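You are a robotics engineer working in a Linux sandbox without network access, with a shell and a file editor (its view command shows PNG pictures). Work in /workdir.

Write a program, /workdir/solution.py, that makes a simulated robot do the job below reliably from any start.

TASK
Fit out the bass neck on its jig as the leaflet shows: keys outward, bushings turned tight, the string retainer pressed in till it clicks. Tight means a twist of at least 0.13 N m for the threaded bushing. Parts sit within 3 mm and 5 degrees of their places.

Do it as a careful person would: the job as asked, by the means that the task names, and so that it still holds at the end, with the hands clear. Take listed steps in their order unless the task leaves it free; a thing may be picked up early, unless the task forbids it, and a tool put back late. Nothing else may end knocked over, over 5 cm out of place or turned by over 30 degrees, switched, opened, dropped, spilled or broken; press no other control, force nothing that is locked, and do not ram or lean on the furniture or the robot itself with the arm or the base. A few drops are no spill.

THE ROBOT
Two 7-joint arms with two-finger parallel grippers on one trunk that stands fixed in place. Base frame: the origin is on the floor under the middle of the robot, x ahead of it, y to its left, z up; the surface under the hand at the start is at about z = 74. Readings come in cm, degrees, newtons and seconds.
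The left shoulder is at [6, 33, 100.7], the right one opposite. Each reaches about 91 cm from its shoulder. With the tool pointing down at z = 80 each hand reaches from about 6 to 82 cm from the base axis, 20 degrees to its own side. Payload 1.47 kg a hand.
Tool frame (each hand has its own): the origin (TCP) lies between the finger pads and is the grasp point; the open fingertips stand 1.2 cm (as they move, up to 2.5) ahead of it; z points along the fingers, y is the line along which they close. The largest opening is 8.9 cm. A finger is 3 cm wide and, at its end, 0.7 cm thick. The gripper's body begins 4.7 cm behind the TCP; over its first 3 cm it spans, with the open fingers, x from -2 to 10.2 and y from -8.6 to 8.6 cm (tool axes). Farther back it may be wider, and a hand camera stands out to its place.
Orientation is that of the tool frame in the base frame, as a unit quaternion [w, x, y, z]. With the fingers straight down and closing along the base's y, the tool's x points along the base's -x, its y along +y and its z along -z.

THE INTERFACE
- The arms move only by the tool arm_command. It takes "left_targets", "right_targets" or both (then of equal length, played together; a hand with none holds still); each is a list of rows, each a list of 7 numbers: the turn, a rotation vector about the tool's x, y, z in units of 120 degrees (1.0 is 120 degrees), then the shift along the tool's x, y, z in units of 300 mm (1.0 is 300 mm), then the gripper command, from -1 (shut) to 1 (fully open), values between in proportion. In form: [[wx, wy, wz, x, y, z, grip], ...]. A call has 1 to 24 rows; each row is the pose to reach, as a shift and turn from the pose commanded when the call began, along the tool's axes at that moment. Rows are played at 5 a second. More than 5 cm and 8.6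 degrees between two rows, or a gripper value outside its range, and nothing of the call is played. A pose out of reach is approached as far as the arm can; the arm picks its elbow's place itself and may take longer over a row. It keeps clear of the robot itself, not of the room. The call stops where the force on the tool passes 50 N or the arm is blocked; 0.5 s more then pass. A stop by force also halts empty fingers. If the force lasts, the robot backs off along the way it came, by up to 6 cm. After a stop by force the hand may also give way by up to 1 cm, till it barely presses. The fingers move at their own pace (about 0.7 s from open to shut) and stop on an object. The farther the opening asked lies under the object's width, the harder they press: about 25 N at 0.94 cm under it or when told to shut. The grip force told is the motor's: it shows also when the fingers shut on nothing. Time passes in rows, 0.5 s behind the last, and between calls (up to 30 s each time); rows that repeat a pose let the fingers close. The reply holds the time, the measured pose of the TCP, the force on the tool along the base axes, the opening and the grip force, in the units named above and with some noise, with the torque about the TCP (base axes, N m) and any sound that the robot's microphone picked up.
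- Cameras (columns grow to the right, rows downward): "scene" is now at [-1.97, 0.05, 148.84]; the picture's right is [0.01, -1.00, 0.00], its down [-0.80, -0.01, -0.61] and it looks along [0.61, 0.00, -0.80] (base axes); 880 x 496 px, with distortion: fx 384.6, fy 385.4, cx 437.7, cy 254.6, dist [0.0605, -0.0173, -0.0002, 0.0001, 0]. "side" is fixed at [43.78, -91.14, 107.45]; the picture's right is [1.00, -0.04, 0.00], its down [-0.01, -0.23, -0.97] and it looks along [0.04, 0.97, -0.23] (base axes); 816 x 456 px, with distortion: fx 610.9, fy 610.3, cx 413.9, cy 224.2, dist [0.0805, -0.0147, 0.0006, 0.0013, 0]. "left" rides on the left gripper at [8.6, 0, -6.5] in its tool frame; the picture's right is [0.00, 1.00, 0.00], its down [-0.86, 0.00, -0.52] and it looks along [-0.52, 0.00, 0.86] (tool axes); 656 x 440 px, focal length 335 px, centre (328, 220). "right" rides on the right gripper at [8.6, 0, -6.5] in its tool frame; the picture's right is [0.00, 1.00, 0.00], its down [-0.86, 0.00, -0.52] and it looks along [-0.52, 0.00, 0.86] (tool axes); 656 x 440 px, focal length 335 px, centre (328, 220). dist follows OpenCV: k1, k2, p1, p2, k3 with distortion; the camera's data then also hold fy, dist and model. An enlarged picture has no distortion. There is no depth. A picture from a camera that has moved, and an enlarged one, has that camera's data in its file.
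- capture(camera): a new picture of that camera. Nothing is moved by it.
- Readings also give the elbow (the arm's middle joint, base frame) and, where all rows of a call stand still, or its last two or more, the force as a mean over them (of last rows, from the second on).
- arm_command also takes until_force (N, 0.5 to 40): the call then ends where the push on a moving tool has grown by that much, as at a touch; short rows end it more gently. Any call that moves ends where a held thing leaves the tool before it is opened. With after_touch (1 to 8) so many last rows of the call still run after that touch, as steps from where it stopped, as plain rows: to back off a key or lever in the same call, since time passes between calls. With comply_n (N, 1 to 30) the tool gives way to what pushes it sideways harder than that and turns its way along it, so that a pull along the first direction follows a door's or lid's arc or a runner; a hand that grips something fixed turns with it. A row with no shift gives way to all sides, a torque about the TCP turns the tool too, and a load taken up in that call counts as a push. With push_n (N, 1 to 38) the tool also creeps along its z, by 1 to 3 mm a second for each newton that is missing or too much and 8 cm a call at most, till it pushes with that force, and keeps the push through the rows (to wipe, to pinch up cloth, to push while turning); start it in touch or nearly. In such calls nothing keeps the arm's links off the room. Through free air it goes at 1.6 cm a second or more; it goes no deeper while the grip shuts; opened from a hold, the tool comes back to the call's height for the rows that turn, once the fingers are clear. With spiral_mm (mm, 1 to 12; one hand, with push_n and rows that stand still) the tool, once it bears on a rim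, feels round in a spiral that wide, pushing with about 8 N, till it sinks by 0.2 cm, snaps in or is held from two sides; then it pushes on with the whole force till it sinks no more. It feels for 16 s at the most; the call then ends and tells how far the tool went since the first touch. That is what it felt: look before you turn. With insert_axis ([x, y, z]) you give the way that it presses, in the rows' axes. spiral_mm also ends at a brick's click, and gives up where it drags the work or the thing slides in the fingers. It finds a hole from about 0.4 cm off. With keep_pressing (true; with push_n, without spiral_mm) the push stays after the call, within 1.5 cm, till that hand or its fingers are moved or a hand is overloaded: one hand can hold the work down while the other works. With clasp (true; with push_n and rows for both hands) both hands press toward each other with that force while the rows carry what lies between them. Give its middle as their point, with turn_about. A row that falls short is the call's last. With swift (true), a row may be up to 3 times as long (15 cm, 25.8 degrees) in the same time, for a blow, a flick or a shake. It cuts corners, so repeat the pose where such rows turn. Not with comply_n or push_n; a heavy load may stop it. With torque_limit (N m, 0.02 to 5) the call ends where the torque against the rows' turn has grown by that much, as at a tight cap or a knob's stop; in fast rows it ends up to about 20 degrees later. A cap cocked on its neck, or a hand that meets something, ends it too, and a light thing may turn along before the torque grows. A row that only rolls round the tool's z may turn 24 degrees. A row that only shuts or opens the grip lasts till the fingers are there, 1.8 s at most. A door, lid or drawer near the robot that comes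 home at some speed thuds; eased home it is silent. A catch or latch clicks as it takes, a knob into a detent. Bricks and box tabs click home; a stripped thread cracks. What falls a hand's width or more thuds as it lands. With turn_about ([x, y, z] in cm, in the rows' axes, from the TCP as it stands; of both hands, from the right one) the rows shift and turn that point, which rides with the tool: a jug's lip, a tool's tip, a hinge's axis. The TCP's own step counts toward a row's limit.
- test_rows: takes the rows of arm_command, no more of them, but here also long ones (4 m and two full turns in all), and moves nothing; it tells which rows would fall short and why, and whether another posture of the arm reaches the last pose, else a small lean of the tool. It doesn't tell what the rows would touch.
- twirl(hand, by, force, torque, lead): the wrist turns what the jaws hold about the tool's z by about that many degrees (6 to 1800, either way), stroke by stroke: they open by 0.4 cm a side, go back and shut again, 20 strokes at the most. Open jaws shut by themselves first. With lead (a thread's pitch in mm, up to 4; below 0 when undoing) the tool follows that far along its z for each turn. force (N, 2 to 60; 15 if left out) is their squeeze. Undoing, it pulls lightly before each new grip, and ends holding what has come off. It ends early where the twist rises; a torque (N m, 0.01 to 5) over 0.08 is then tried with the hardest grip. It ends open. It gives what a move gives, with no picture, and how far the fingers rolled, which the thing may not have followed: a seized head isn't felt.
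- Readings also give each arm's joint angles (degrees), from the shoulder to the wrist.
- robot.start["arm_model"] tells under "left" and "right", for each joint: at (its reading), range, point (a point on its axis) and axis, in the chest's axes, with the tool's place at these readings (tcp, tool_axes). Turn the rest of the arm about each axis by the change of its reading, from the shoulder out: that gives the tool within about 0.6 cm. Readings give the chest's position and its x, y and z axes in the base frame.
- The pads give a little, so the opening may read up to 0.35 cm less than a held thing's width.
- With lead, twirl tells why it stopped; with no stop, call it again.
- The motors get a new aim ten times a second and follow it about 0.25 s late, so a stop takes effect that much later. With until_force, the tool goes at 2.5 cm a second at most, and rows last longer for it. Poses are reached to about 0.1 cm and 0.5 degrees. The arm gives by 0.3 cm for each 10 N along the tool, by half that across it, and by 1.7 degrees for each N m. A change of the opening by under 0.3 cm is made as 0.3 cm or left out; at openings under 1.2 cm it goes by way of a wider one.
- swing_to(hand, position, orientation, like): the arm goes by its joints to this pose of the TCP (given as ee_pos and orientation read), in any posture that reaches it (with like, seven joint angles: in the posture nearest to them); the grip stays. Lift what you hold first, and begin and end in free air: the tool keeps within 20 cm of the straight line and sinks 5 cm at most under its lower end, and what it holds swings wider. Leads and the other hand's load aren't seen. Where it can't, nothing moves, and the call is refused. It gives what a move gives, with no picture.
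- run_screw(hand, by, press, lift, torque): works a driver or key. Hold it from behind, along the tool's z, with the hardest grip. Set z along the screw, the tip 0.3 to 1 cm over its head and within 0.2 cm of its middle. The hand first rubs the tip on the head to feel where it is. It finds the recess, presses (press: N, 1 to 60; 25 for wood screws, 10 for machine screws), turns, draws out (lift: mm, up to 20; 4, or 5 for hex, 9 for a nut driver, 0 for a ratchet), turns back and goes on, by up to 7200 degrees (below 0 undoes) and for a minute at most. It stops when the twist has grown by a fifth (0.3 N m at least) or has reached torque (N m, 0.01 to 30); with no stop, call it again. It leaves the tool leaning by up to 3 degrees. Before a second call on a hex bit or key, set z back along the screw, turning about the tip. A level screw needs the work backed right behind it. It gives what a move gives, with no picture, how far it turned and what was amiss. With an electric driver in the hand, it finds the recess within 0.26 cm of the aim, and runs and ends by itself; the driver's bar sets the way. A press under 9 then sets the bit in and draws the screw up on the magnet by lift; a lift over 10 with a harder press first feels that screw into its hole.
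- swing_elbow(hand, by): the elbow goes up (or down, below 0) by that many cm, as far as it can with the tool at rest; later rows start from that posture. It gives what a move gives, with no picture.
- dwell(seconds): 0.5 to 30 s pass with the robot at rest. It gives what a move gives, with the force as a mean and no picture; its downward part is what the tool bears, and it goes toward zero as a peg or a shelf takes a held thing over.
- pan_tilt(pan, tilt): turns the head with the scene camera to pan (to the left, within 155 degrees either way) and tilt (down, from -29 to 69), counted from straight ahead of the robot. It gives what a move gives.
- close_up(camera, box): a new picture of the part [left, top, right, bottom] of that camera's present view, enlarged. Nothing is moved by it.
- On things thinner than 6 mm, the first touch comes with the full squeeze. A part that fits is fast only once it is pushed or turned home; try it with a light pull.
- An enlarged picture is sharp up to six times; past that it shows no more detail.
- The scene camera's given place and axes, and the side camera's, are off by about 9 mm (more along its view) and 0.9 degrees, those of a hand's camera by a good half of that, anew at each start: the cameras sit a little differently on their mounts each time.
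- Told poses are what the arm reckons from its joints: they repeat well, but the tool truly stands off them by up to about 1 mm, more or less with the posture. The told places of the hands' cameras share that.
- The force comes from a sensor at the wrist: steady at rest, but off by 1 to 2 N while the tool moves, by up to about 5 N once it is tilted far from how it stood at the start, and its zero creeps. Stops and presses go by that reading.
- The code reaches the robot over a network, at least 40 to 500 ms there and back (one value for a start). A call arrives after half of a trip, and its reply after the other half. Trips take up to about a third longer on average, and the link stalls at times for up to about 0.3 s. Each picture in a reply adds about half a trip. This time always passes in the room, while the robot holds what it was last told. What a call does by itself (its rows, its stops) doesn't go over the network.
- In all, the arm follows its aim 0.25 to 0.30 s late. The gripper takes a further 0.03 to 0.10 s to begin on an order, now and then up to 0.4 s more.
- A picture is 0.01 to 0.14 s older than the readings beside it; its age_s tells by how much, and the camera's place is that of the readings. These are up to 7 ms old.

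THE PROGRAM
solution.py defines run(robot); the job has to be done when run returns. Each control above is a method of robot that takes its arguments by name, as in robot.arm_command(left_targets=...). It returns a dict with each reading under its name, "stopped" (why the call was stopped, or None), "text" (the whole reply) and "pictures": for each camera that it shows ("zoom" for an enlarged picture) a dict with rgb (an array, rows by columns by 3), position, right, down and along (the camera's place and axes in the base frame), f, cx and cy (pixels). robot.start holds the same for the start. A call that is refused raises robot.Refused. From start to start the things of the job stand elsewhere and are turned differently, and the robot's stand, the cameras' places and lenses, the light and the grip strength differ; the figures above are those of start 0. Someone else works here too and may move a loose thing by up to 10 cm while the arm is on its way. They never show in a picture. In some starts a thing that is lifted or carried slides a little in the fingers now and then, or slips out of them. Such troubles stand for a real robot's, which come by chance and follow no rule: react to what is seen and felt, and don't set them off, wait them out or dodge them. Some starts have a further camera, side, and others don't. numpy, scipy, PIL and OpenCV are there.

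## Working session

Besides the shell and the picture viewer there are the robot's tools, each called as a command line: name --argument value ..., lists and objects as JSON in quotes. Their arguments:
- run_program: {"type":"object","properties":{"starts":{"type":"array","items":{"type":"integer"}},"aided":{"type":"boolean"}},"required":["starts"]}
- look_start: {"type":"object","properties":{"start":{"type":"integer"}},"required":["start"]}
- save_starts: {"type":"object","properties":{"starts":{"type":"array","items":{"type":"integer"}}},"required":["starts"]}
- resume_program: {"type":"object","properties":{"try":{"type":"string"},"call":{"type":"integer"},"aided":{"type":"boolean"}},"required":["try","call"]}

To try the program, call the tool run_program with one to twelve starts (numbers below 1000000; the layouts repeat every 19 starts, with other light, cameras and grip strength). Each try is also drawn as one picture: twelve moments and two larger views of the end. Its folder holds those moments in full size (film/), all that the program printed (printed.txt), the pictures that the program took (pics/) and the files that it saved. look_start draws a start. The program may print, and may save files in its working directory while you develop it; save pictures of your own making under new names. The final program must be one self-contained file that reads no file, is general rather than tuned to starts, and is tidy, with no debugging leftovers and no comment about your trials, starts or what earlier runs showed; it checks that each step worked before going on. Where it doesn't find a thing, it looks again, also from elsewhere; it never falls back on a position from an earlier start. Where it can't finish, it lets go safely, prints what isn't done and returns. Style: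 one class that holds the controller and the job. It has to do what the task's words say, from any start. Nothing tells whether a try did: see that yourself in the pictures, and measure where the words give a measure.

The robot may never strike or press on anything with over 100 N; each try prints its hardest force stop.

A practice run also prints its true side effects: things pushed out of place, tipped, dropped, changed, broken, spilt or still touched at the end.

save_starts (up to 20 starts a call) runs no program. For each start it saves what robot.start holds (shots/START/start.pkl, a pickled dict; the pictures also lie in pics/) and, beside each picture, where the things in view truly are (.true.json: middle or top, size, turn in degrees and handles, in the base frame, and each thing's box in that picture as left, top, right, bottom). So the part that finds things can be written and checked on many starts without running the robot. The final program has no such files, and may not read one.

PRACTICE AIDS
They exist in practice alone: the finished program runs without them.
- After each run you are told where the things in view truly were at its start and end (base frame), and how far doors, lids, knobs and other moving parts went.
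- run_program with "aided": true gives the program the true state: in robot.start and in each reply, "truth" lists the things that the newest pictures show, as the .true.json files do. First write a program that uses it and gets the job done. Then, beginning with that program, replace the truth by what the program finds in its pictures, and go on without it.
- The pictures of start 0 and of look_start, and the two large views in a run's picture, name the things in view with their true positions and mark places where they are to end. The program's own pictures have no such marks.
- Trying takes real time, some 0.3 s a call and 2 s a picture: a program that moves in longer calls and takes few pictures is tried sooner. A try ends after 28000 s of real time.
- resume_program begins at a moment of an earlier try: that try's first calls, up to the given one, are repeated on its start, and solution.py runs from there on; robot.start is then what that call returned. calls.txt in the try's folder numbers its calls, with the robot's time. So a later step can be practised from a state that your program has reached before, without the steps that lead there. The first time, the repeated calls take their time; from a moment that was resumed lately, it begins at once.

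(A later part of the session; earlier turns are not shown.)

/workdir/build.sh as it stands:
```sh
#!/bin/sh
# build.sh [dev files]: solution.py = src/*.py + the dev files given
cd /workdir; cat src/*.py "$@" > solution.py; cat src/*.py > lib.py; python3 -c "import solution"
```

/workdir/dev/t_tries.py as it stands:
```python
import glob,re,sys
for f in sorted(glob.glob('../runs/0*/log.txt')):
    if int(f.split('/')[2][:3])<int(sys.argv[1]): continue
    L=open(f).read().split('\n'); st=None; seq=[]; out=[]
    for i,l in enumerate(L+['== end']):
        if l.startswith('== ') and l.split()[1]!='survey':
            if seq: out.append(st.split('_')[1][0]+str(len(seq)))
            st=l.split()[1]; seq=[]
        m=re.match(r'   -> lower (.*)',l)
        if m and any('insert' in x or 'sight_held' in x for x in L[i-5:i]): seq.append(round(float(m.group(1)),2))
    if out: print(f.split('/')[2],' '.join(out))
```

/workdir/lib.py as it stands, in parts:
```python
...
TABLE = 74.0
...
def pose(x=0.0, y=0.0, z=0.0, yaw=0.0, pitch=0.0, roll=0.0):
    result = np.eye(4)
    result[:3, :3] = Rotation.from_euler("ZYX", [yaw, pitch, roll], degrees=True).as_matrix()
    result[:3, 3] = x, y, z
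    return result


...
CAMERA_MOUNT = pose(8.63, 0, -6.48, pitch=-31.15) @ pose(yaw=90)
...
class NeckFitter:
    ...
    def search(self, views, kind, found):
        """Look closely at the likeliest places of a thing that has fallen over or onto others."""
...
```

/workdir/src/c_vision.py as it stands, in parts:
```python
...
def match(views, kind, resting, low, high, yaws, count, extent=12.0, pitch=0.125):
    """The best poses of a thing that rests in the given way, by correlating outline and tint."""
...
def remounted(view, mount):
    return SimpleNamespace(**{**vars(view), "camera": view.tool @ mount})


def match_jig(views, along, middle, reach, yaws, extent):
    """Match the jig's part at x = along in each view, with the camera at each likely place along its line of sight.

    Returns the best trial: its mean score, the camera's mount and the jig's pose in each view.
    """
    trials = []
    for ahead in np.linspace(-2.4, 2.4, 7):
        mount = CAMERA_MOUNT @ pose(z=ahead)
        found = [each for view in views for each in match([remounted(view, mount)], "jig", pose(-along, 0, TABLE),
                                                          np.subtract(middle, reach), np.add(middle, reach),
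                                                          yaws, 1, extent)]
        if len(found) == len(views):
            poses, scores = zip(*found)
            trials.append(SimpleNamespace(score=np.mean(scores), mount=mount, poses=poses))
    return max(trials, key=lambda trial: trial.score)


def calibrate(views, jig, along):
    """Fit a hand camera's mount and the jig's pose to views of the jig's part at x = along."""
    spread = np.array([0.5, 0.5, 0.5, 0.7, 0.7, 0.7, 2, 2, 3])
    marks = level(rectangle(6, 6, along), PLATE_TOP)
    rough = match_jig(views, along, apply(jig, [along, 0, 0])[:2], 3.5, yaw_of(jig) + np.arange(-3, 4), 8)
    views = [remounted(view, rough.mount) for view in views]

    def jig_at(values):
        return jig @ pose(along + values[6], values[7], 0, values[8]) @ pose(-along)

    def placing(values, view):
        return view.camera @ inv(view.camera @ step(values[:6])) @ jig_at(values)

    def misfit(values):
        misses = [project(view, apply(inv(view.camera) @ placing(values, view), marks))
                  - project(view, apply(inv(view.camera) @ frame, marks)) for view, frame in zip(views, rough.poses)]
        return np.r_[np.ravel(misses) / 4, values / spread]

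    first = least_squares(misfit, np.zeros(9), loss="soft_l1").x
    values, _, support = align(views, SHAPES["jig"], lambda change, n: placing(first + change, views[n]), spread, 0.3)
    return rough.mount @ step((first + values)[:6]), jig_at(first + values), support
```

run_program --starts '[27,28,29,30,31,32,33,34,35,36,37,38]'

```text
start 27: the program ran to its end; ended at 1633 s after 443 calls; force stops 0; side effects: none; picture: runs/033_start27/film.png
truly, at the start (base frame, cm): machine head middle [29.3, 39.5, 76.4], turned 31.0 degrees; machine head middle [27.5, 20.3, 76.4], turned 39.0 degrees; machine head middle [41.6, 26.5, 76.4], turned 71.0 degrees; machine head middle [22.4, -27.3, 76.4], turned 11.0 degrees; bass neck middle [58.6, 9.9, 75.0], turned -85.0 degrees; bone nut middle [47.8, 12.1, 74.6], turned 134.0 degrees; threaded bushing middle [26.5, 7.2, 74.8], turned -16.0 degrees; threaded bushing middle [33.0, 7.4, 74.8], turned -143.0 degrees; threaded bushing middle [34.1, -8.7, 74.8], turned 144.0 degrees; threaded bushing middle [35.4, -28.8, 74.8], turned 38.0 degrees; string retainer middle [51.5, -25.7, 74.8], turned -94.0 degrees; bushing board middle [28.3, -22.5, 74.9], turned -90.0 degrees; burnt valve middle [30.8, 54.0, 79.2], turned -90.0 degrees; leaflet middle [77.7, -6.1, 87.3], turned -90.0 degrees; scrap tray middle [45.3, 50.5, 75.5], turned -90.0 degrees; valve holder middle [30.8, 54.0, 74.9], turned -90.0 degrees
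truly, at the end (base frame, cm): machine head middle [36.7, 18.5, 77.6], turned -91.0 degrees; machine head middle [45.9, 13.4, 77.6], turned 89.0 degrees; machine head middle [45.9, 18.4, 77.6], turned 89.0 degrees; machine head middle [36.7, 13.5, 77.6], turned -90.0 degrees; bass neck middle [41.2, -2.3, 77.6], turned -90.0 degrees; bone nut middle [41.3, 8.8, 78.7], turned 90.0 degrees; threaded bushing middle [43.8, 13.5, 78.0], turned 9.0 degrees; threaded bushing middle [43.8, 18.5, 78.0], turned -171.0 degrees; threaded bushing middle [38.8, 18.5, 78.0], turned 129.0 degrees; threaded bushing middle [38.8, 13.5, 78.0], turned 70.0 degrees; string retainer middle [41.3, 11.1, 78.1], turned 179.0 degrees; burnt valve middle [30.8, 54.0, 79.2], turned -90.0 degrees; power lead middle [32.5, -46.2, 74.2]; valve holder middle [30.8, 54.0, 74.9], turned -90.0 degrees; patch lead middle [32.3, -54.8, 74.3]; power plug middle [43.7, -44.1, 74.5], turned 90.0 degrees
real 1970s head 1: the head has moved|head 2: the head is not properly in the fingers|The neck is fitted out.

start 28: the program ran to its end; ended at 1406 s after 374 calls; force stops 0; side effects: none; picture: runs/033_start28/film.png
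truly, at the start (base frame, cm): machine head middle [40.6, 21.0, 76.4], turned 91.0 degrees; machine head middle [35.3, 31.8, 76.4], turned -71.0 degrees; machine head middle [35.6, 2.1, 76.4], turned -2.0 degrees; machine head middle [41.6, 14.3, 76.4], turned -99.0 degrees; bass neck middle [67.2, 0.2, 75.0], turned -90.0 degrees; bone nut middle [45.3, -20.2, 74.6], turned 21.0 degrees; threaded bushing middle [43.8, -5.3, 74.8], turned 49.0 degrees; threaded bushing middle [58.7, -36.2, 74.8], turned -169.0 degrees; threaded bushing middle [57.5, -16.6, 74.8], turned -36.0 degrees; threaded bushing middle [35.5, -6.1, 74.8], turned -49.0 degrees; string retainer middle [41.9, -10.9, 74.8], turned -90.0 degrees; bushing board middle [38.3, -27.5, 74.9], turned -90.0 degrees; power lead middle [42.5, -51.2, 74.2]
truly, at the end (base frame, cm): machine head middle [55.9, 13.5, 77.6], turned 89.0 degrees; machine head middle [46.7, 8.6, 77.6], turned -91.0 degrees; machine head middle [55.9, 8.5, 77.6], turned 89.0 degrees; machine head middle [46.7, 13.6, 77.6], turned -91.0 degrees; bass neck middle [51.2, -7.2, 77.6], turned -90.0 degrees; bone nut middle [51.3, 3.8, 78.7], turned 90.0 degrees; threaded bushing middle [53.8, 13.5, 78.0], turned 62.0 degrees; threaded bushing middle [48.8, 8.5, 78.0], turned -117.0 degrees; threaded bushing middle [48.8, 13.5, 78.0], turned 2.0 degrees; threaded bushing middle [53.8, 8.5, 78.0], turned -58.0 degrees; string retainer middle [51.3, 6.1, 78.1], turned 179.0 degrees; burnt valve middle [40.8, 49.0, 79.2], turned -90.0 degrees; valve holder middle [40.8, 49.0, 74.9], turned -90.0 degrees; power lead middle [42.5, -51.2, 74.2]; patch lead middle [42.3, -59.7, 74.3]; bushing board middle [38.3, -27.5, 74.9], turned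 -90.0 degrees
real 1168s The neck is fitted out.

start 29: the program ran to its end; ended at 1179 s after 319 calls; force stops 0; side effects: none; picture: runs/033_start29/film.png
truly, at the start (base frame, cm): machine head middle [49.2, 39.4, 76.4], turned 155.0 degrees; machine head middle [39.3, 30.3, 76.4], turned 45.0 degrees; machine head middle [38.6, 23.2, 76.4], turned 91.0 degrees; machine head middle [34.1, 15.3, 76.4], turned -164.0 degrees; bass neck middle [67.3, 11.4, 75.0], turned -95.0 degrees; bone nut middle [37.2, 5.8, 74.6], turned 72.0 degrees; threaded bushing middle [31.9, 27.2, 74.8], turned -92.0 degrees; threaded bushing middle [58.1, 14.7, 74.8], turned -67.0 degrees; threaded bushing middle [49.5, -21.7, 74.8], turned 160.0 degrees; threaded bushing middle [41.0, 11.0, 74.8], turned 89.0 degrees; string retainer middle [46.5, -3.5, 75.0], turned -157.0 degrees; bushing board middle [38.3, -12.5, 74.9], turned -90.0 degrees; burnt valve middle [40.8, 64.0, 79.2], turned -90.0 degrees; power plug middle [53.7, -34.1, 74.5], turned 90.0 degrees; scrap tray middle [55.3, 60.5, 75.5], turned -90.0 degrees; power lead middle [42.5, -36.2, 74.2]
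truly, at the end (base frame, cm): machine head middle [55.9, 28.5, 77.6], turned 89.0 degrees; machine head middle [46.7, 28.5, 77.6], turned -91.0 degrees; machine head middle [55.9, 23.5, 77.6], turned 89.0 degrees; machine head middle [46.7, 23.6, 77.6], turned -91.0 degrees; bass neck middle [51.2, 7.8, 77.6], turned -90.0 degrees; bone nut middle [51.4, 18.8, 78.7], turned 90.0 degrees; threaded bushing middle [48.8, 28.5, 78.0], turned -115.0 degrees; threaded bushing middle [53.8, 28.5, 78.0], turned -115.0 degrees; threaded bushing middle [48.8, 23.5, 78.0], turned -176.0 degrees; threaded bushing middle [53.8, 23.5, 78.0], turned 65.0 degrees; string retainer middle [51.3, 21.1, 78.1], turned 164.0 degrees; patch lead middle [42.3, -44.7, 74.3]; power lead middle [42.5, -53.4, 74.2]; power lead middle [42.5, -36.2, 74.2]; burnt valve middle [40.8, 64.0, 79.2], turned -90.0 degrees; valve holder middle [40.8, 64.0, 74.9], turned -90.0 degrees
real 1065s The neck is fitted out.

start 30: the program ran to its end; ended at 1309 s after 371 calls; force stops 0; side effects: none; picture: runs/033_start30/film.png
truly, at the start (base frame, cm): machine head middle [66.1, 29.6, 76.4], turned 31.0 degrees; machine head middle [57.0, 35.6, 76.4], turned 161.0 degrees; machine head middle [49.1, 33.0, 76.4], turned -70.0 degrees; machine head middle [51.4, 8.2, 76.4], turned 134.0 degrees; bass neck middle [78.3, -4.2, 75.0], turned 83.0 degrees; bone nut middle [43.4, 17.5, 74.6], turned -69.0 degrees; threaded bushing middle [54.1, -11.2, 74.8], turned 115.0 degrees; threaded bushing middle [42.7, -28.1, 74.8], turned 12.0 degrees; threaded bushing middle [68.2, 1.1, 74.8], turned 85.0 degrees; threaded bushing middle [66.4, -31.8, 74.8], turned -163.0 degrees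; string retainer middle [43.1, -8.0, 74.8], turned 133.0 degrees; bushing board middle [48.3, -22.5, 74.9], turned -90.0 degrees; burnt valve middle [50.8, 54.0, 79.2], turned -90.0 degrees
truly, at the end (base frame, cm): machine head middle [65.9, 18.4, 77.6], turned 89.0 degrees; machine head middle [56.7, 13.5, 77.6], turned -91.0 degrees; machine head middle [56.7, 18.5, 77.6], turned -91.0 degrees; machine head middle [65.9, 13.5, 77.6], turned 90.0 degrees; bass neck middle [61.2, -2.2, 77.6], turned -90.0 degrees; bone nut middle [61.3, 8.8, 78.7], turned -90.0 degrees; threaded bushing middle [63.8, 13.5, 78.0], turned 125.0 degrees; threaded bushing middle [58.8, 18.5, 78.0], turned 65.0 degrees; threaded bushing middle [63.8, 18.5, 78.0], turned 64.0 degrees; threaded bushing middle [58.8, 13.5, 78.0], turned -115.0 degrees; string retainer middle [61.3, 11.1, 78.1], turned -179.0 degrees; burnt valve middle [50.8, 54.0, 79.2], turned -90.0 degrees; valve holder middle [50.8, 54.0, 74.9], turned -90.0 degrees; power lead middle [52.5, -46.2, 74.2]; patch lead middle [52.3, -54.8, 74.3]; power lead middle [52.5, -63.4, 74.2]
real 1183s head 2: the head has moved|The neck is fitted out.

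start 31: the program ran to its end; ended at 1336 s after 389 calls; force stops 0; side effects: none; picture: runs/033_start31/film.png
truly, at the start (base frame, cm): machine head middle [56.9, 29.8, 76.4], turned -84.0 degrees; machine head middle [48.6, 11.1, 76.4], turned 119.0 degrees; machine head middle [65.7, 23.5, 76.4], turned -103.0 degrees; machine head middle [47.6, -4.9, 76.4], turned 123.0 degrees; bass neck middle [78.5, 3.2, 75.0], turned -93.0 degrees; bone nut middle [50.9, 3.1, 74.6], turned 159.0 degrees; threaded bushing middle [55.0, -2.2, 74.8], turned 163.0 degrees; threaded bushing middle [43.5, -31.2, 74.8], turned 1.0 degrees; threaded bushing middle [67.4, -22.6, 74.8], turned -138.0 degrees; threaded bushing middle [67.9, -10.1, 74.8], turned 153.0 degrees; string retainer middle [55.7, -19.2, 74.8], turned 11.0 degrees; bushing board middle [48.3, -22.5, 74.9], turned -90.0 degrees; power lead middle [52.5, -46.2, 74.2]; power plug middle [63.7, -44.1, 74.5], turned 90.0 degrees; power plug middle [63.7, -48.3, 74.5], turned 90.0 degrees; patch lead middle [52.3, -54.7, 74.3]
truly, at the end (base frame, cm): machine head middle [56.7, 18.6, 77.6], turned -91.0 degrees; machine head middle [65.9, 13.5, 77.6], turned 89.0 degrees; machine head middle [65.9, 18.5, 77.6], turned 89.0 degrees; machine head middle [56.7, 13.5, 77.6], turned -91.0 degrees; bass neck middle [61.2, -2.2, 77.6], turned -90.0 degrees; bone nut middle [61.3, 8.8, 78.7], turned 90.0 degrees; threaded bushing middle [63.8, 18.5, 78.0], turned 122.0 degrees; threaded bushing middle [58.8, 13.5, 78.0], turned 63.0 degrees; threaded bushing middle [58.8, 18.5, 78.0], turned -118.0 degrees; threaded bushing middle [63.8, 13.5, 78.0], turned -176.0 degrees; string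 retainer middle [61.3, 11.1, 78.1], turned -162.0 degrees; burnt valve middle [50.8, 54.0, 79.2], turned -90.0 degrees; valve holder middle [50.8, 54.0, 74.9], turned -90.0 degrees; power lead middle [52.5, -46.2, 74.2]; patch lead middle [52.3, -54.7, 74.3]; power lead middle [52.5, -63.4, 74.2]
real 1177s The neck is fitted out.

start 32: the program ran to its end; ended at 1279 s after 365 calls; force stops 0; side effects: none; picture: runs/033_start32/film.png
truly, at the start (base frame, cm): machine head middle [52.5, 47.1, 76.4], turned -61.0 degrees; machine head middle [47.5, 21.3, 76.4], turned -115.0 degrees; machine head middle [54.1, 3.7, 76.4], turned -88.0 degrees; machine head middle [72.5, -4.0, 76.4], turned 175.0 degrees; bass neck middle [74.3, 26.0, 75.0], turned -93.0 degrees; bone nut middle [60.2, 38.2, 74.6], turned 61.0 degrees; threaded bushing middle [43.8, -19.2, 74.8], turned 93.0 degrees; threaded bushing middle [54.1, -15.5, 74.8], turned 158.0 degrees; threaded bushing middle [47.5, 13.0, 74.8], turned 14.0 degrees; threaded bushing middle [64.7, -19.6, 74.8], turned -168.0 degrees; string retainer middle [55.0, -22.7, 74.8], turned -106.0 degrees; bushing board middle [48.3, -12.5, 74.9], turned -90.0 degrees; power lead middle [52.5, -36.2, 74.2]; power plug middle [63.7, -34.1, 74.5], turned 90.0 degrees; power plug middle [63.7, -38.3, 74.5], turned 90.0 degrees
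truly, at the end (base frame, cm): machine head middle [56.7, 28.6, 77.6], turned -91.0 degrees; machine head middle [65.9, 28.4, 77.6], turned 89.0 degrees; machine head middle [56.7, 23.5, 77.6], turned -90.0 degrees; machine head middle [65.9, 23.5, 77.6], turned 89.0 degrees; bass neck middle [61.3, 7.7, 77.6], turned -90.0 degrees; bone nut middle [61.2, 18.8, 78.7], turned 90.0 degrees; threaded bushing middle [58.8, 23.5, 78.0], turned 126.0 degrees; threaded bushing middle [63.8, 23.5, 78.0], turned -175.0 degrees; threaded bushing middle [63.8, 28.5, 78.0], turned 5.0 degrees; threaded bushing middle [58.8, 28.5, 78.0], turned -115.0 degrees; string retainer middle [61.3, 21.1, 78.1], turned 162.0 degrees; patch lead middle [52.3, -44.8, 74.3]; burnt valve middle [50.8, 64.0, 79.2], turned -90.0 degrees; power lead middle [52.5, -53.4, 74.2]; power lead middle [52.5, -36.2, 74.2]; valve holder middle [50.8, 64.0, 74.9], turned -90.0 degrees
real 1151s head 3: the head has moved|The neck is fitted out.

start 33: the program ran to its end; ended at 1415 s after 381 calls; force stops 0; side effects: none; picture: runs/033_start33/film.png
truly, at the start (base frame, cm): machine head middle [58.3, 37.5, 76.4], turned 147.0 degrees; machine head middle [49.9, -6.2, 76.4], turned -158.0 degrees; machine head middle [48.6, 24.3, 76.4], turned -74.0 degrees; machine head middle [67.4, 32.0, 76.4], turned 143.0 degrees; bass neck middle [76.1, -2.8, 75.0], turned -83.0 degrees; bone nut middle [53.0, -26.0, 74.6], turned 177.0 degrees; threaded bushing middle [57.9, -34.5, 74.8], turned 21.0 degrees; threaded bushing middle [43.7, -17.0, 74.8], turned 20.0 degrees; threaded bushing middle [54.6, 5.5, 74.8], turned 169.0 degrees; threaded bushing middle [41.5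, -25.3, 74.8], turned -155.0 degrees; string retainer middle [52.8, 9.3, 74.8], turned -13.0 degrees; bushing board middle [48.3, -22.5, 74.9], turned -90.0 degrees; burnt valve middle [50.8, 54.0, 79.2], turned -90.0 degrees; valve holder middle [50.8, 54.0, 74.9], turned -90.0 degrees; scrap tray middle [65.3, 50.5, 75.5], turned -90.0 degrees
truly, at the end (base frame, cm): machine head middle [65.9, 13.4, 77.6], turned 89.0 degrees; machine head middle [56.7, 13.5, 77.6], turned -91.0 degrees; machine head middle [56.7, 18.6, 77.6], turned -91.0 degrees; machine head middle [65.9, 18.4, 77.6], turned 89.0 degrees; bass neck middle [61.2, -2.3, 77.6], turned -90.0 degrees; bone nut middle [61.3, 8.8, 78.7], turned -90.0 degrees; threaded bushing middle [58.8, 13.5, 78.0], turned 63.0 degrees; threaded bushing middle [63.8, 13.5, 78.0], turned 3.0 degrees; threaded bushing middle [63.8, 18.5, 78.0], turned 123.0 degrees; threaded bushing middle [58.8, 18.5, 78.0], turned -118.0 degrees; string retainer middle [61.3, 11.1, 78.1], turned -161.0 degrees; burnt valve middle [50.8, 54.0, 79.2], turned -90.0 degrees; valve holder middle [50.8, 54.0, 74.9], turned -90.0 degrees; power lead middle [52.5, -46.2, 74.2]; patch lead middle [52.3, -54.8, 74.3]; power lead middle [52.5, -63.4, 74.2]
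real 1196s head 4: the head is not properly in the fingers|The neck is fitted out.

start 34: the program ran to its end; ended at 1287 s after 356 calls; force stops 0; side effects: none; picture: runs/033_start34/film.png
truly, at the start (base frame, cm): machine head middle [40.4, 22.5, 76.4], turned 82.0 degrees; machine head middle [37.2, 14.2, 76.4], turned 147.0 degrees; machine head middle [35.7, -1.3, 76.4], turned 108.0 degrees; machine head middle [38.8, 32.7, 76.4], turned 14.0 degrees; bass neck middle [66.1, 2.1, 75.0], turned 103.0 degrees; bone nut middle [43.3, 0.3, 74.6], turned -54.0 degrees; threaded bushing middle [43.7, -23.2, 74.8], turned -125.0 degrees; threaded bushing middle [43.4, -36.6, 74.8], turned 177.0 degrees; threaded bushing middle [40.4, -9.1, 74.8], turned 45.0 degrees; threaded bushing middle [44.3, -13.5, 74.8], turned 132.0 degrees; string retainer middle [45.8, -9.5, 74.8], turned 156.0 degrees; bushing board middle [38.3, -27.5, 74.9], turned -90.0 degrees; power plug middle [53.7, -49.1, 74.5], turned 90.0 degrees; power plug middle [53.7, -53.3, 74.5], turned 90.0 degrees; power lead middle [42.5, -51.2, 74.2]; burnt valve middle [40.8, 49.0, 79.2], turned -90.0 degrees
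truly, at the end (base frame, cm): machine head middle [55.9, 13.5, 77.6], turned 89.0 degrees; machine head middle [55.9, 8.5, 77.6], turned 89.0 degrees; machine head middle [46.7, 8.5, 77.6], turned -91.0 degrees; machine head middle [46.7, 13.6, 77.6], turned -91.0 degrees; bass neck middle [51.2, -7.2, 77.6], turned -90.0 degrees; bone nut middle [51.4, 3.8, 78.7], turned -90.0 degrees; threaded bushing middle [48.8, 13.5, 78.0], turned -115.0 degrees; threaded bushing middle [48.8, 8.5, 78.0], turned -114.0 degrees; threaded bushing middle [53.8, 13.5, 78.0], turned 66.0 degrees; threaded bushing middle [53.8, 8.5, 78.0], turned 125.0 degrees; string retainer middle [51.3, 6.1, 78.1], turned -176.0 degrees; burnt valve middle [40.8, 49.0, 79.2], turned -90.0 degrees; valve holder middle [40.8, 49.0, 74.9], turned -90.0 degrees; power lead middle [42.5, -51.2, 74.2]; patch lead middle [42.3, -59.7, 74.3]; bushing board middle [38.3, -27.5, 74.9], turned -90.0 degrees
real 1197s bushing 3: the bushing is not properly in the fingers|The neck is fitted out.

start 35: the program ran to its end; ended at 1294 s after 378 calls; force stops 0; side effects: none; picture: runs/033_start35/film.png
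truly, at the start (base frame, cm): machine head middle [48.4, 30.3, 76.4], turned -43.0 degrees; machine head middle [47.3, 7.4, 76.4], turned -15.0 degrees; machine head middle [41.2, -4.8, 76.4], turned -12.0 degrees; machine head middle [39.7, 3.1, 76.4], turned 70.0 degrees; bass neck middle [71.3, -3.0, 75.0], turned -94.0 degrees; bone nut middle [62.4, -33.9, 74.6], turned 73.0 degrees; threaded bushing middle [43.3, -12.5, 74.8], turned 116.0 degrees; threaded bushing middle [47.6, -13.1, 74.8], turned 105.0 degrees; threaded bushing middle [48.5, -0.1, 74.8], turned 19.0 degrees; threaded bushing middle [52.1, -40.3, 74.8], turned -109.0 degrees; string retainer middle [49.8, -34.6, 74.8], turned 56.0 degrees; bushing board middle [43.3, -27.5, 74.9], turned -90.0 degrees; burnt valve middle [45.8, 49.0, 79.2], turned -90.0 degrees; valve holder middle [45.8, 49.0, 74.9], turned -90.0 degrees; scrap tray middle [60.3, 45.5, 75.5], turned -90.0 degrees; power lead middle [47.5, -51.2, 74.2]
truly, at the end (base frame, cm): machine head middle [51.7, 13.6, 77.6], turned -91.0 degrees; machine head middle [60.9, 13.5, 77.6], turned 89.0 degrees; machine head middle [51.7, 8.6, 77.6], turned -91.0 degrees; machine head middle [60.9, 8.5, 77.6], turned 89.0 degrees; bass neck middle [56.3, -7.2, 77.6], turned -90.0 degrees; bone nut middle [56.3, 3.8, 78.7], turned 90.0 degrees; threaded bushing middle [53.8, 13.5, 78.0], turned 124.0 degrees; threaded bushing middle [58.8, 8.5, 78.0], turned 125.0 degrees; threaded bushing middle [58.8, 13.5, 78.0], turned 4.0 degrees; threaded bushing middle [53.8, 8.5, 78.0], turned -115.0 degrees; string retainer middle [56.3, 6.1, 78.1], turned -180.0 degrees; burnt valve middle [45.8, 49.0, 79.2], turned -90.0 degrees; valve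 holder middle [45.8, 49.0, 74.9], turned -90.0 degrees; power lead middle [47.5, -51.2, 74.2]; bushing board middle [43.3, -27.5, 74.9], turned -90.0 degrees; patch lead middle [47.3, -59.7, 74.3]
real 1149s bushing 3: the bushing is not properly in the fingers|The neck is fitted out.

start 36: the program ran to its end; ended at 1308 s after 369 calls; force stops 0; side effects: none; picture: runs/033_start36/film.png
truly, at the start (base frame, cm): machine head middle [38.0, 17.6, 76.4], turned -2.0 degrees; machine head middle [38.0, 33.4, 76.4], turned 74.0 degrees; machine head middle [51.6, 28.1, 76.4], turned 69.0 degrees; machine head middle [36.6, -2.9, 76.4], turned 59.0 degrees; bass neck middle [62.7, 11.3, 75.0], turned -87.0 degrees; bone nut middle [42.0, 11.5, 74.6], turned 15.0 degrees; threaded bushing middle [59.5, -16.8, 74.8], turned 60.0 degrees; threaded bushing middle [45.3, -25.3, 74.8], turned 136.0 degrees; threaded bushing middle [61.7, -28.0, 74.8], turned 135.0 degrees; threaded bushing middle [44.6, 3.4, 74.8], turned -99.0 degrees; string retainer middle [32.1, -26.4, 74.8], turned 47.0 degrees; bushing board middle [38.3, -22.5, 74.9], turned -90.0 degrees; power lead middle [42.5, -46.2, 74.2]; burnt valve middle [40.8, 54.0, 79.2], turned -90.0 degrees; power plug middle [53.7, -44.1, 74.5], turned 90.0 degrees; scrap tray middle [55.3, 50.5, 75.5], turned -90.0 degrees
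truly, at the end (base frame, cm): machine head middle [55.9, 13.5, 77.6], turned 90.0 degrees; machine head middle [46.7, 18.5, 77.6], turned -91.0 degrees; machine head middle [55.9, 18.5, 77.6], turned 89.0 degrees; machine head middle [46.7, 13.6, 77.6], turned -91.0 degrees; bass neck middle [51.2, -2.2, 77.6], turned -90.0 degrees; bone nut middle [51.3, 8.8, 78.7], turned 90.0 degrees; threaded bushing middle [53.8, 13.5, 78.0], turned 126.0 degrees; threaded bushing middle [48.8, 18.5, 78.0], turned 126.0 degrees; threaded bushing middle [48.8, 13.5, 78.0], turned -175.0 degrees; threaded bushing middle [53.8, 18.5, 78.0], turned -115.0 degrees; string retainer middle [51.3, 11.1, 78.1], turned -179.0 degrees; burnt valve middle [40.8, 54.0, 79.2], turned -90.0 degrees; power lead middle [42.5, -46.2, 74.2]; valve holder middle [40.8, 54.0, 74.9], turned -90.0 degrees; patch lead middle [42.3, -54.7, 74.3]; power lead middle [42.5, -63.4, 74.2]
real 1131s The neck is fitted out.

start 37: the program ran to its end; ended at 1296 s after 366 calls; force stops 0; side effects: none; picture: runs/033_start37/film.png
truly, at the start (base frame, cm): machine head middle [32.8, 11.3, 76.4], turned 156.0 degrees; machine head middle [36.5, 29.5, 76.4], turned -155.0 degrees; machine head middle [39.0, 13.3, 76.4], turned -177.0 degrees; machine head middle [38.1, 2.5, 76.4], turned -26.0 degrees; bass neck middle [66.6, -3.0, 75.0], turned -85.0 degrees; bone nut middle [44.2, -8.5, 74.6], turned -18.0 degrees; threaded bushing middle [33.6, -23.9, 74.8], turned 33.0 degrees; threaded bushing middle [47.0, -29.8, 74.8], turned 72.0 degrees; threaded bushing middle [36.1, -7.3, 74.8], turned -69.0 degrees; threaded bushing middle [44.5, -20.8, 74.8], turned 55.0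 degrees; string retainer middle [48.8, -34.9, 74.8], turned -120.0 degrees; bushing board middle [38.3, -22.5, 74.9], turned -90.0 degrees; power lead middle [42.5, -46.2, 74.2]; power plug middle [53.7, -44.1, 74.5], turned 90.0 degrees; power plug middle [53.7, -48.3, 74.5], turned 90.0 degrees; patch lead middle [42.3, -54.7, 74.3]
truly, at the end (base frame, cm): machine head middle [46.7, 13.6, 77.6], turned -91.0 degrees; machine head middle [46.7, 18.6, 77.6], turned -91.0 degrees; machine head middle [55.9, 18.5, 77.6], turned 89.0 degrees; machine head middle [55.9, 13.5, 77.6], turned 89.0 degrees; bass neck middle [51.2, -2.2, 77.6], turned -90.0 degrees; bone nut middle [51.3, 8.8, 78.7], turned 90.0 degrees; threaded bushing middle [48.8, 18.5, 78.0], turned 65.0 degrees; threaded bushing middle [48.8, 13.5, 78.0], turned 125.0 degrees; threaded bushing middle [53.8, 18.5, 78.0], turned -55.0 degrees; threaded bushing middle [53.8, 13.5, 78.0], turned 66.0 degrees; string retainer middle [51.3, 11.1, 78.1], turned -165.0 degrees; burnt valve middle [40.8, 54.0, 79.2], turned -90.0 degrees; power lead middle [42.5, -46.2, 74.2]; valve holder middle [40.8, 54.0, 74.9], turned -90.0 degrees; patch lead middle [42.3, -54.7, 74.3]; power lead middle [42.5, -63.4, 74.2]
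real 1144s bushing 1: the bushing is not properly in the fingers|The neck is fitted out.

start 38: the program ran to its end; ended at 1358 s after 380 calls; force stops 0; side effects: none; picture: runs/033_start38/film.png
truly, at the start (base frame, cm): machine head middle [61.9, 34.4, 76.4], turned -137.0 degrees; machine head middle [63.5, 19.8, 76.4], turned -17.0 degrees; machine head middle [44.7, 5.8, 76.4], turned 143.0 degrees; machine head middle [39.4, 27.0, 76.4], turned -82.0 degrees; bass neck middle [69.1, -11.1, 75.0], turned -92.0 degrees; bone nut middle [46.7, 12.8, 74.6], turned -101.0 degrees; threaded bushing middle [37.8, -20.2, 74.8], turned 78.0 degrees; threaded bushing middle [48.6, -16.7, 74.8], turned -25.0 degrees; threaded bushing middle [47.4, -6.8, 74.8], turned 141.0 degrees; threaded bushing middle [38.5, -2.5, 74.8], turned -157.0 degrees; string retainer middle [50.7, -32.2, 74.8], turned -6.0 degrees; bushing board middle [43.3, -22.5, 74.9], turned -90.0 degrees; power lead middle [47.5, -46.2, 74.2]; power plug middle [58.7, -44.1, 74.5], turned 90.0 degrees; power plug middle [58.7, -48.3, 74.5], turned 90.0 degrees; patch lead middle [47.3, -54.7, 74.3]
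truly, at the end (base frame, cm): machine head middle [51.7, 13.5, 77.6], turned -90.0 degrees; machine head middle [60.9, 18.5, 77.6], turned 89.0 degrees; machine head middle [60.9, 13.5, 77.6], turned 89.0 degrees; machine head middle [51.7, 18.5, 77.6], turned -90.0 degrees; bass neck middle [56.3, -2.2, 77.6], turned -90.0 degrees; bone nut middle [56.4, 8.8, 78.7], turned -90.0 degrees; threaded bushing middle [53.8, 13.5, 78.0], turned 67.0 degrees; threaded bushing middle [53.8, 18.5, 78.0], turned -53.0 degrees; threaded bushing middle [58.8, 18.5, 78.0], turned 126.0 degrees; threaded bushing middle [58.8, 13.5, 78.0], turned -174.0 degrees; string retainer middle [56.3, 11.1, 78.1], turned -178.0 degrees; burnt valve middle [45.8, 54.0, 79.2], turned -90.0 degrees; power lead middle [47.5, -46.2, 74.2]; valve holder middle [45.8, 54.0, 74.9], turned -90.0 degrees; patch lead middle [47.3, -54.7, 74.3]; power lead middle [47.5, -63.4, 74.2]
real 1671s head 3: the head has moved|bushing 3: the bushing is not properly in the fingers|The neck is fitted out.
```

```bash
cd /workdir/dev; python3 t_tries.py 32; for s in 27 30 32 33 34 35 37 38; do echo "--- $s"; ../lg 33:$s | grep -B3 "^head\|^bushing\|^nut\|^neck\|^retainer\|^tight" | grep -v "fit_loosely\|things\|fit spot" | cut -c1-150; done; grep -h SLID ../runs/033*/log.txt | wc -l; grep -c "inspect" ../runs/033*/log.txt
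```

```text
032_start25 h1 h1 h2 h2 n1 b1 b1 b1 b1 n1 r1
032_start26 h1 h1 h1 h1 n1 b1 b1 b2 b1 n1 r1
033_start27 h1 h1 h1 h4 n1 b1 b1 b1 b1 n1 r1
033_start28 h1 h1 h1 h1 n1 b1 b1 b1 b1 n1 r1
033_start29 h1 h2 h1 h1 n1 b1 b1 b1 b2 n1 r1
033_start30 h1 h1 h1 h1 n1 b1 b1 b1 b1 n1 r1
033_start31 h1 h1 h1 h1 n1 b2 b1 b1 b1 n1 r1
033_start32 h1 h1 h2 h1 n1 b1 b1 b1 b1 n1 r1
033_start33 h1 h2 h1 h1 n1 b1 b1 b1 b1 n1 r1
033_start34 h1 h1 h1 h2 n1 b1 b1 b1 b1 n1 r1
033_start35 h2 h1 h2 h1 n1 b1 b1 b1 b1 n1 r1
033_start36 h1 h1 h1 h3 n1 b1 b1 b1 b1 n1 r1
033_start37 h1 h1 h1 h1 n1 b1 b2 b1 b1 n1 r1
033_start38 h1 h2 h1 h1 n1 b1 b1 b1 b1 n1 r1
--- 27
 best inspect head [39, 41] sup 0.89 ev 88 [39.64 27.29 74. ] yaw 71.2 tilt 0 d [ 0.09 -0.04 0 0. 0 0.04]
 plan head fit left w 0.9 o 2.3 lean 0 roll 0 to [43.77 18.5 75.2 ] tilt 0 0.2s
 fit take head [44] sup 0.03 ev -48 [39.62 27.35 74. ] yaw 71.0 tilt 0 d [ 0.05 0.03 0 0. 0 -0.17]
head 1: the head has moved
--
#147 494s grip<take l n=2 [26.66 21.24 79.16] yaw 129.5 tilt 19.9 w 0.88 F [0.7, -0.2, 0.5] 
#148 496s move<take l n=3 [26.69 21.17 80.42] yaw 129.5 tilt 19.9 w 0.88 F [0.7, 0.1, -0.5] 
#149 498s move<carry l n=11 [36.31 17.09 82.17] yaw 156.3 tilt 20.1 w 0.00 F [0.8, 0.1, 0.2] r6 the held thing left the tool
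head 2: the head is not properly in the fingers
--- 30
 best inspect head [55, 57] sup 0.88 ev 76 [49.85 6.79 74. ] yaw 133.7 tilt 0 d [-0.06 -0.01 0 0. 0 -0.09]
 plan head fit left w 0.9 o 2.3 lean 0 roll 0 to [63.81 13.48 75.2 ] tilt 0 0.0s
 fit take head [60] sup 0.01 ev -52 [49.82 6.88 74. ] yaw 133.4 tilt 0 d [ 0.09 -0.03 0 0. 0 -0.28]
head 2: the head has moved
--- 32
 best inspect head [72, 74] sup 0.77 ev 51 [54.34 48.23 74. ] yaw -60.9 tilt 0 d [-0.01 0.01 0 0. 0 0.54]
 plan head fit left w 0.9 o 2.3 lean 0 roll 0 to [58.79 28.49 75.2 ] tilt 0 0.5s
 fit take head [77] sup 0.02 ev -57 [54.17 48.07 74. ] yaw -61.2 tilt 0 d [ 0.06 -0.23 0 0. 0 -0.28]
head 3: the head has moved
--- 33
#98 214s grip<take l n=2 [50.59 -8.09 78.95] yaw -7.8 tilt 0.0 w 0.90 F [0.0, -0.2, -0.3] 
#99 216s move<take l n=3 [50.62 -8.09 80.15] yaw -7.8 tilt 0.1 w 0.90 F [0.1, -0.3, -1.3] 
#100 218s move<carry l n=13 [54.17 1.55 81.72] yaw 22.6 tilt 0.2 w 0.00 F [0.0, -0.2, -0.4] r6 the held thing left the tool
head 4: the head is not properly in the fingers
--- 34
#210 719s grip<take l n=2 [ 43.58 -23.12 77.49] yaw 145.0 tilt 0.2 w 1.68 F [-1.0, -0.1, 1.3] 
#211 721s move<take l n=3 [ 43.62 -23.13 78.72] yaw 145.0 tilt 0.2 w 1.68 F [-0.6, -0.4, 0.6] 
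#212 722s move<carry l n=19 [ 44.83 -13.85 80.23] yaw 154.1 tilt 0.2 w 0.00 F [-0.7, 0.0, 1.2] r6 the held thing left the tool
bushing 3: the bushing is not properly in the fingers
--- 35
 fit take bushing [212] sup 0.95 ev 23 [ 43.17 -12.47 74. ] yaw -4.2 tilt 0 d [-0.02 -0.05 0 0. 0 -0.01]
#213 691s move<take l n=3 {'uf': 5} [ 43.21 -12.4 77.51] yaw 145.7 tilt 0.2 w 2.63 F [0.4, -0.2, 0.3] 
#214 692s grip<take l n=2 [ 43.21 -12.5 77.51] yaw 145.7 tilt 0.2 w 0.00 F [0.3, -0.3, 0.0] 
bushing 3: the bushing is not properly in the fingers
--- 37
#142 283s grip<take l n=2 [36.1 -7.31 77.45] yaw 140.7 tilt 0.3 w 1.68 F [0.1, 0.4, 0.1] 
#143 284s move<take l n=3 [36.12 -7.34 78.58] yaw 140.7 tilt 0.3 w 1.68 F [0.0, 0.2, -0.3] 
#144 286s move<carry l n=16 [40.5 -0.9 80.29] yaw 150.5 tilt 0.2 w 0.00 F [-0.1, 0.2, 0.0] r5 the held thing left the tool
bushing 1: the bushing is not properly in the fingers
--- 38
 best inspect head [75, 77] sup 0.89 ev 87 [41.41 27.32 74. ] yaw -81.8 tilt 0 d [0 -0.05 0 0. 0 0.41]
 plan head fit left w 0.9 o 2.3 lean 0 roll 0 to [53.79 18.56 75.2 ] tilt 0 0.1s
 fit take head [80] sup 0.01 ev -55 [41.35 27.43 74. ] yaw -81.2 tilt 0 d [-0.11 -0.04 0 0. 0 0.62]
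head 3: the head has moved
--
#252 818s move<take l n=2 {'uf': 5} [ 48.5 -16.66 77.49] yaw 124.6 tilt 0.2 w 2.64 F [-0.1, 0.2, 0.3] 
#253 819s grip<take l n=2 [ 48.5 -16.66 77.51] yaw 124.6 tilt 0.2 w 1.72 F [0.0, 0.0, 0.5] 
#254 821s move<take l n=3 [ 48.53 -16.69 78.68] yaw 124.6 tilt 0.2 w 0.00 F [0.1, 0.4, 0.3] r3 the held thing left the tool
bushing 3: the bushing is not properly in the fingers
12
../runs/033_start27/log.txt:29
../runs/033_start28/log.txt:17
../runs/033_start29/log.txt:14
../runs/033_start30/log.txt:16
../runs/033_start31/log.txt:17
../runs/033_start32/log.txt:16
../runs/033_start33/log.txt:17
../runs/033_start34/log.txt:17
../runs/033_start35/log.txt:17
../runs/033_start36/log.txt:17
../runs/033_start37/log.txt:16
../runs/033_start38/log.txt:18
```

View /workdir/runs/033_start38/film.png

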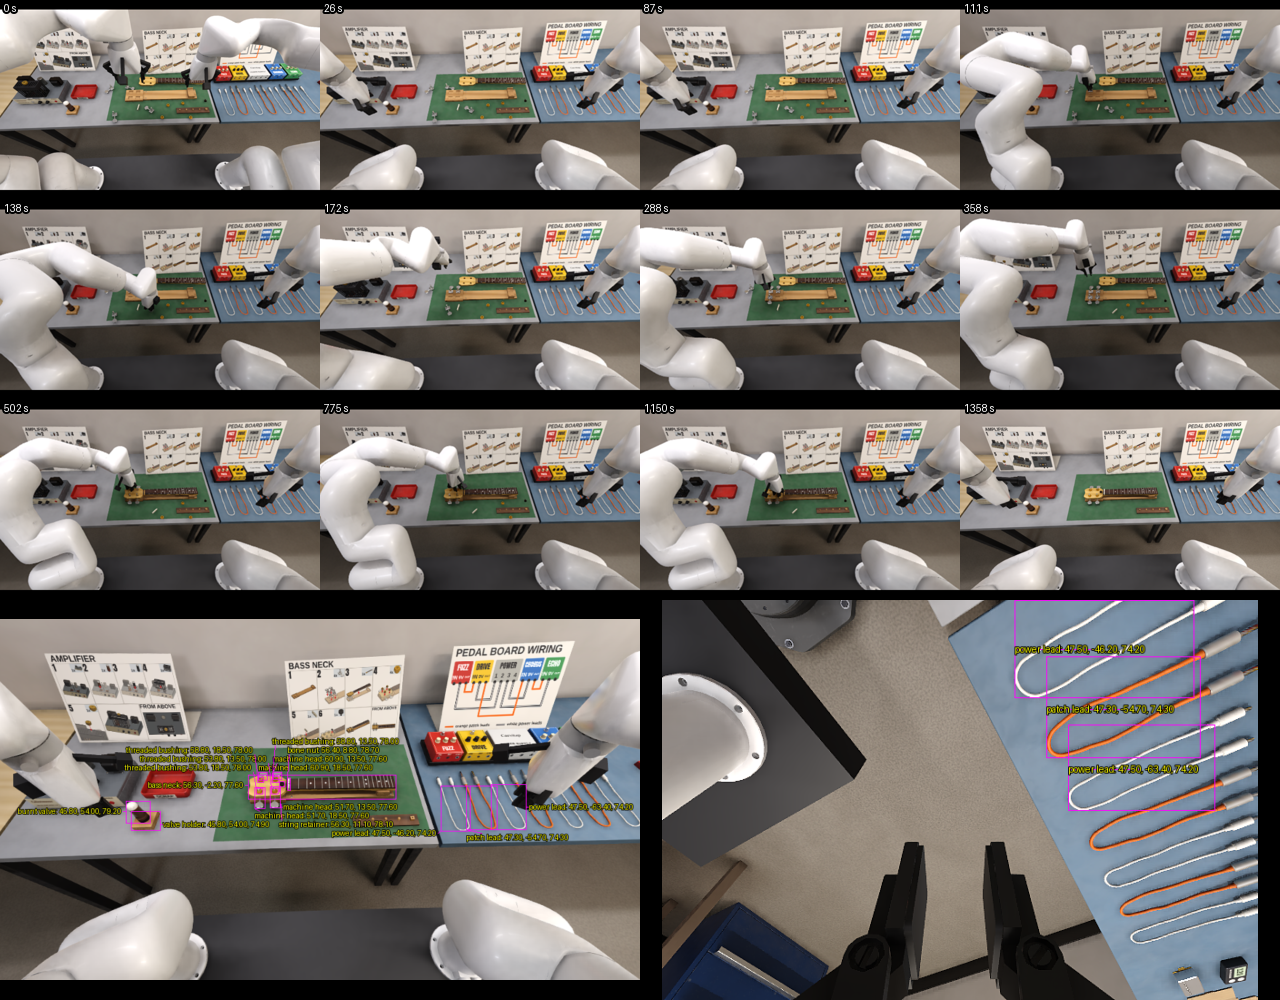

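```bash
cd /workdir; cat src/c_zgrasps.py; python3 -m pyflakes lib.py 2>&1 | head; python3 - <<'E'
import ast,re
s=open('lib.py').read(); t=ast.parse(s)
names=[n.name for n in ast.walk(t) if isinstance(n,ast.FunctionDef)]+[x.id for n in t.body if isinstance(n,ast.Assign) for tg in n.targets for x in ast.walk(tg) if isinstance(x,ast.Name)]+[a.asname or a.name for n in t.body if isinstance(n,(ast.Import,ast.ImportFrom)) for a in n.names]
print([n for n in names if len(re.findall(r'\b'+n+r'\b',s))<2])
print([l for l in s.split('\n') if re.search(r'\b(start \d|trial|debug|TODO|run \d|earlier)\b',l)])
E
```

```text
# --------------------------------------------------------------------------------- grasps

def pinches(use, point, width, yaws, leans=(0,), rolls=(0,), asides=(0,), depth=0.0, spares=(1.0, 0.5), cost=0.0):
    """Grasps in a thing's axes, for one use: to fit it, give it to the other hand, move it or drag it.

    The tool points down the thing's z. It is turned by a yaw, rolled about its x, leant about its
    closing line and shifted aside along its x. Its fingertips reach past the point by the depth; with
    no depth, their lowest corner stays level with it. Spare is the extra opening on the way there.
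    """
    grasps = []
    for yaw, lean, roll in product(yaws, leans, rolls):
        dip = 0 if depth else 1.3 * abs(np.sin(np.radians(lean))) + width / 2 * abs(np.sin(np.radians(roll)))
        turned = moved(downward(*point, yaw), z=dip) @ pose(roll=roll) @ pose(pitch=lean)
        grasps += [SimpleNamespace(use=use, width=width, opening=width + spare, cost=cost + abs(aside) - spare / 2,
                                   hold=moved(turned, *turned[:3, :3] @ [aside, 0, depth - tip_ahead(width)]))
                   for aside, spare in product(asides, spares)]
    return grasps


ROUND, FLATS, STEEP, SHIFTS = range(0, 360, 15), range(30, 390, 60), (-60, -45, -30, 30, 45, 60), (0, -1, 1)
GRASPS = {
    "neck": [*(grasp for off in (0, -1.5, 1.5, -3, 3)
               for grasp in pinches("fit", (NECK_BALANCE + off, 0, 0.25), 4.8, (0, 180), (0, -15, 15, 30, 40),
                                    range(-16, 17, 4), spares=(2, 1), cost=abs(off))),
             *pinches("move", (NECK_BALANCE, 0, 1.35), 4.8, (0, 180), cost=3),
             *(grasp for use, along in (("drag heel", 25), ("drag heel", 31), ("drag headstock", 10))
               for grasp in pinches(use, (along, 0, FRETBOARD_TOP), 0, (90, 270), (15, 30, 45), spares=[0]))],
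    "head": [*(grasp for yaw in ROUND for grasp in pinches("fit", (0, 0, 2.4), 0.9, [yaw], (0, -20, 20), spares=[1.4],
                                                           cost=abs(wrap(yaw - 90)) / 90)),
             *(grasp for depth in (0.65, 0.35)
               for grasp in pinches("move", (0, 0, 3.25), 0.9, ROUND, STEEP, depth=depth, spares=[1.4], cost=-depth)),
             *pinches("move", (0, 0, 2.2), 0.9, ROUND, STEEP, asides=SHIFTS, spares=[1.4], cost=1),
             *pinches("move", (0, 0, 0.7), 2.96, (90, 270), ROUND, asides=SHIFTS, depth=0.4, cost=1),
             *pinches("move", (0, -4.19, 0.97), 0.5, ROUND, [0], (-90, 90), depth=0.7, spares=[1.4], cost=2)],
    "bushing": [*pinches("fit", (0, 0, 1.0), 1.7, FLATS),
                *pinches("give", (0, 0, -0.88), 1.3, ROUND, [-90], depth=0.4),
                *pinches("give", (0, 0, 0.62), 1.3, ROUND, [180]),
                *pinches("move", (0, 0, 1.0), 1.7, FLATS, asides=(-0.8, 0.8)),
                *pinches("move", (0, 0, 0.85), 2.13, ROUND, ROUND, asides=SHIFTS, depth=0.35, cost=1),
                *pinches("move", (0, 0, 0.8), 1.6, ROUND, [0], (-110, -90, -66, 66, 90, 110), SHIFTS, 0.4, [1.2], 3)],
    "nut": [*pinches("fit", (0, 0, 0.75), 0.6, (90, 270), spares=(1.2, 0.7)),
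            *pinches("give", (0, 0, 0.6), 4.4, (0, 180), (-90, 180), depth=0.15),
            *pinches("move", (0, 0, 0.75), 0.6, (90, 270), asides=(-1.5, 1.5), spares=(1.2, 0.7)),
            *pinches("move", (0, 0, 0.45), 0.6, (90, 270), [180], asides=(0, -1.5, 1.5), spares=(1.2, 0.7)),
            *pinches("move", (0, 0, 0.6), 1.2, (90, 270), [0], (-90, 90), (0, -1.5, 1.5), depth=0.15),
            *pinches("move", (0, 0, 0.6), 4.4, (0, 180), (0, -90, 90, 180), asides=SHIFTS, depth=0.15, cost=1)],
    "retainer": [*pinches("fit", (0, 0, -0.14), 1.6, ROUND),
                 *pinches("give", (0, 0, -2.35), 0.4, ROUND, [-90], depth=0.5, spares=(1.2, 0.7)),
                 *pinches("give", (0, 0, -0.85), 0.4, ROUND, [180], spares=[1.0]),
                 *pinches("give", (0, 0, -1.1), 0.4, ROUND, [180], asides=SHIFTS, spares=[1.0], cost=0.5),
                 *pinches("move", (0, 0, 0), 1.6, ROUND, ROUND, asides=SHIFTS, depth=0.4, cost=1),
                 *pinches("move", (0, 0, -0.6), 2.0, ROUND, [0], (-90, 90), SHIFTS, depth=0.5, cost=4)]}


def slant(tool):
    """What it costs that a tool does not point straight down; endless where it leans too far."""
    lean, roll = np.degrees(np.arccos(np.clip(-tool[2, 2], -1, 1))), np.degrees(np.arcsin(min(1, abs(tool[2, 1]))))
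    return lean / 15 + roll / 4 if lean < 63 and roll < 30 else np.inf


def box_corners(boxes):
    return np.array([(box[i, 0], box[j, 1], box[k, 2]) for box in boxes for i, j, k in np.ndindex(2, 2, 2)])


def clearance(tool, opening, points, floor):
    """The least distance from the hand to the points; zero where it meets the floor that it works on."""
    boxes = hand_boxes(opening)
    if apply(tool, box_corners(boxes))[:, 2].min() < floor + 0.1:
        return 0.0
    local = apply(inv(tool), points[norm(points[:, :2] - tool[:2, 3], axis=1) < 14])
    return norm(np.maximum(boxes[:, :1] - local, local - boxes[:, 1:]).clip(0), axis=2).min(initial=9)


def way_out(points, obstacles):
    """The least level shift that frees a thing's points from under the obstacles' points."""
    tree = KDTree(obstacles[obstacles[:, 2] > points[:, 2].min() + 1.3, :2])
    shifts = np.vstack([(0, 0), *(circle(radius, count=12) for radius in (0.7, 1.4, 2.1, 2.8))])
    return max(shifts, key=lambda shift: min(tree.query(points[:, :2] + shift)[0].min(), 0.5) - 0.05 * norm(shift))


def headroom(load, obstacles, margin):
    """How far the load's points must be raised to pass over the obstacles' points by the margin."""
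    low, high = load[:, :2].min(axis=0) - 1, load[:, :2].max(axis=0) + 1
    obstacles = obstacles[((obstacles[:, :2] > low) & (obstacles[:, :2] < high)).all(axis=1)]
    pairs = KDTree(load[:, :2]).sparse_distance_matrix(KDTree(obstacles[:, :2]), 1.0, output_type="ndarray")
    overlap = obstacles[pairs["j"], 2] - load[pairs["i"], 2]
    return max(0, overlap.max(initial=-9) + margin, TABLE + PLATE_TOP + 0.6 - load[:, 2].min())


python3.13: No module named pyflakes
['run', '__init__']
["    Returns the best trial: its mean score, the camera's mount and the jig's pose in each view.", '    return max(trials, key=lambda trial: trial.score)']
```

```bash
cd /workdir/dev; python3 - <<'E'
s=open('../src/c_vision.py').read()
i=s.index('def match_jig('); j=s.index('def calibrate(')
s=s[:i]+'''def match_jig(views, along, middle, reach, yaws, extent):
    """Match the jig's part at x = along in each view, with the camera at several depths along its line of sight.

    Returns the best of these: its mean score, the camera's mount and the jig's pose in each view.
    """
    resting, low, high = pose(-along, 0, TABLE), np.subtract(middle, reach), np.add(middle, reach)
    options = []
    for ahead in np.linspace(-2.4, 2.4, 7):
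        mount = CAMERA_MOUNT @ pose(z=ahead)
        found = sum((match([remounted(view, mount)], "jig", resting, low, high, yaws, 1, extent) for view in views), [])
        if len(found) == len(views):
            poses, scores = zip(*found)
            options.append(SimpleNamespace(score=np.mean(scores), mount=mount, poses=poses))
    return max(options, key=lambda option: option.score)


'''+s[j:]
open('../src/c_vision.py','w').write(s)
E
cd ..; ./build.sh dev/log.py; awk 'length>120' src/*.py; cd dev; python3 t_jig.py | head -8
```

```text
030_start19 (0.75 -0.8 0.85 [56.1 15.9]) 5.6s 
    [-0.24 -0.27 -0.28 -0.04  0.4   0.11] [56.29 15.97] -90.09 sup 0.91 2.4s 
    [-0.36  0.18  0.91  0.39  0.24  0.23] [56.26 15.99] -90.01 sup 0.78 5.2s 
   jig [  [56.29, 15.97] , -90.09,  [-0.24, -0.27, -0.28, -0.04, 0.4 , 0.11] ,  [56.26, 15.99] , -90.01,  [-0.36, 0.18, 0.91, 0.39, 0.24, 0.23] ]
030_start20 (0.74 +0.0 0.95 [61.3 11. ]) 5.4s 
    [ 0.06  0.16  0.02  0.06 -0.18  0.15] [61.21 11.05] -89.91 sup 0.92 2.4s 
    [-0.05 -0.04  1.1   0.25 -0.42  0.14] [61.23 11.09] -89.84 sup 0.82 4.9s 
   jig [  [61.21, 11.05] , -89.91,  [ 0.06, 0.16, 0.02, 0.06, -0.18, 0.15] ,  [61.23, 11.09] , -89.84,  [-0.05, -0.04, 1.1 , 0.25, -0.42, 0.14] ]
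```

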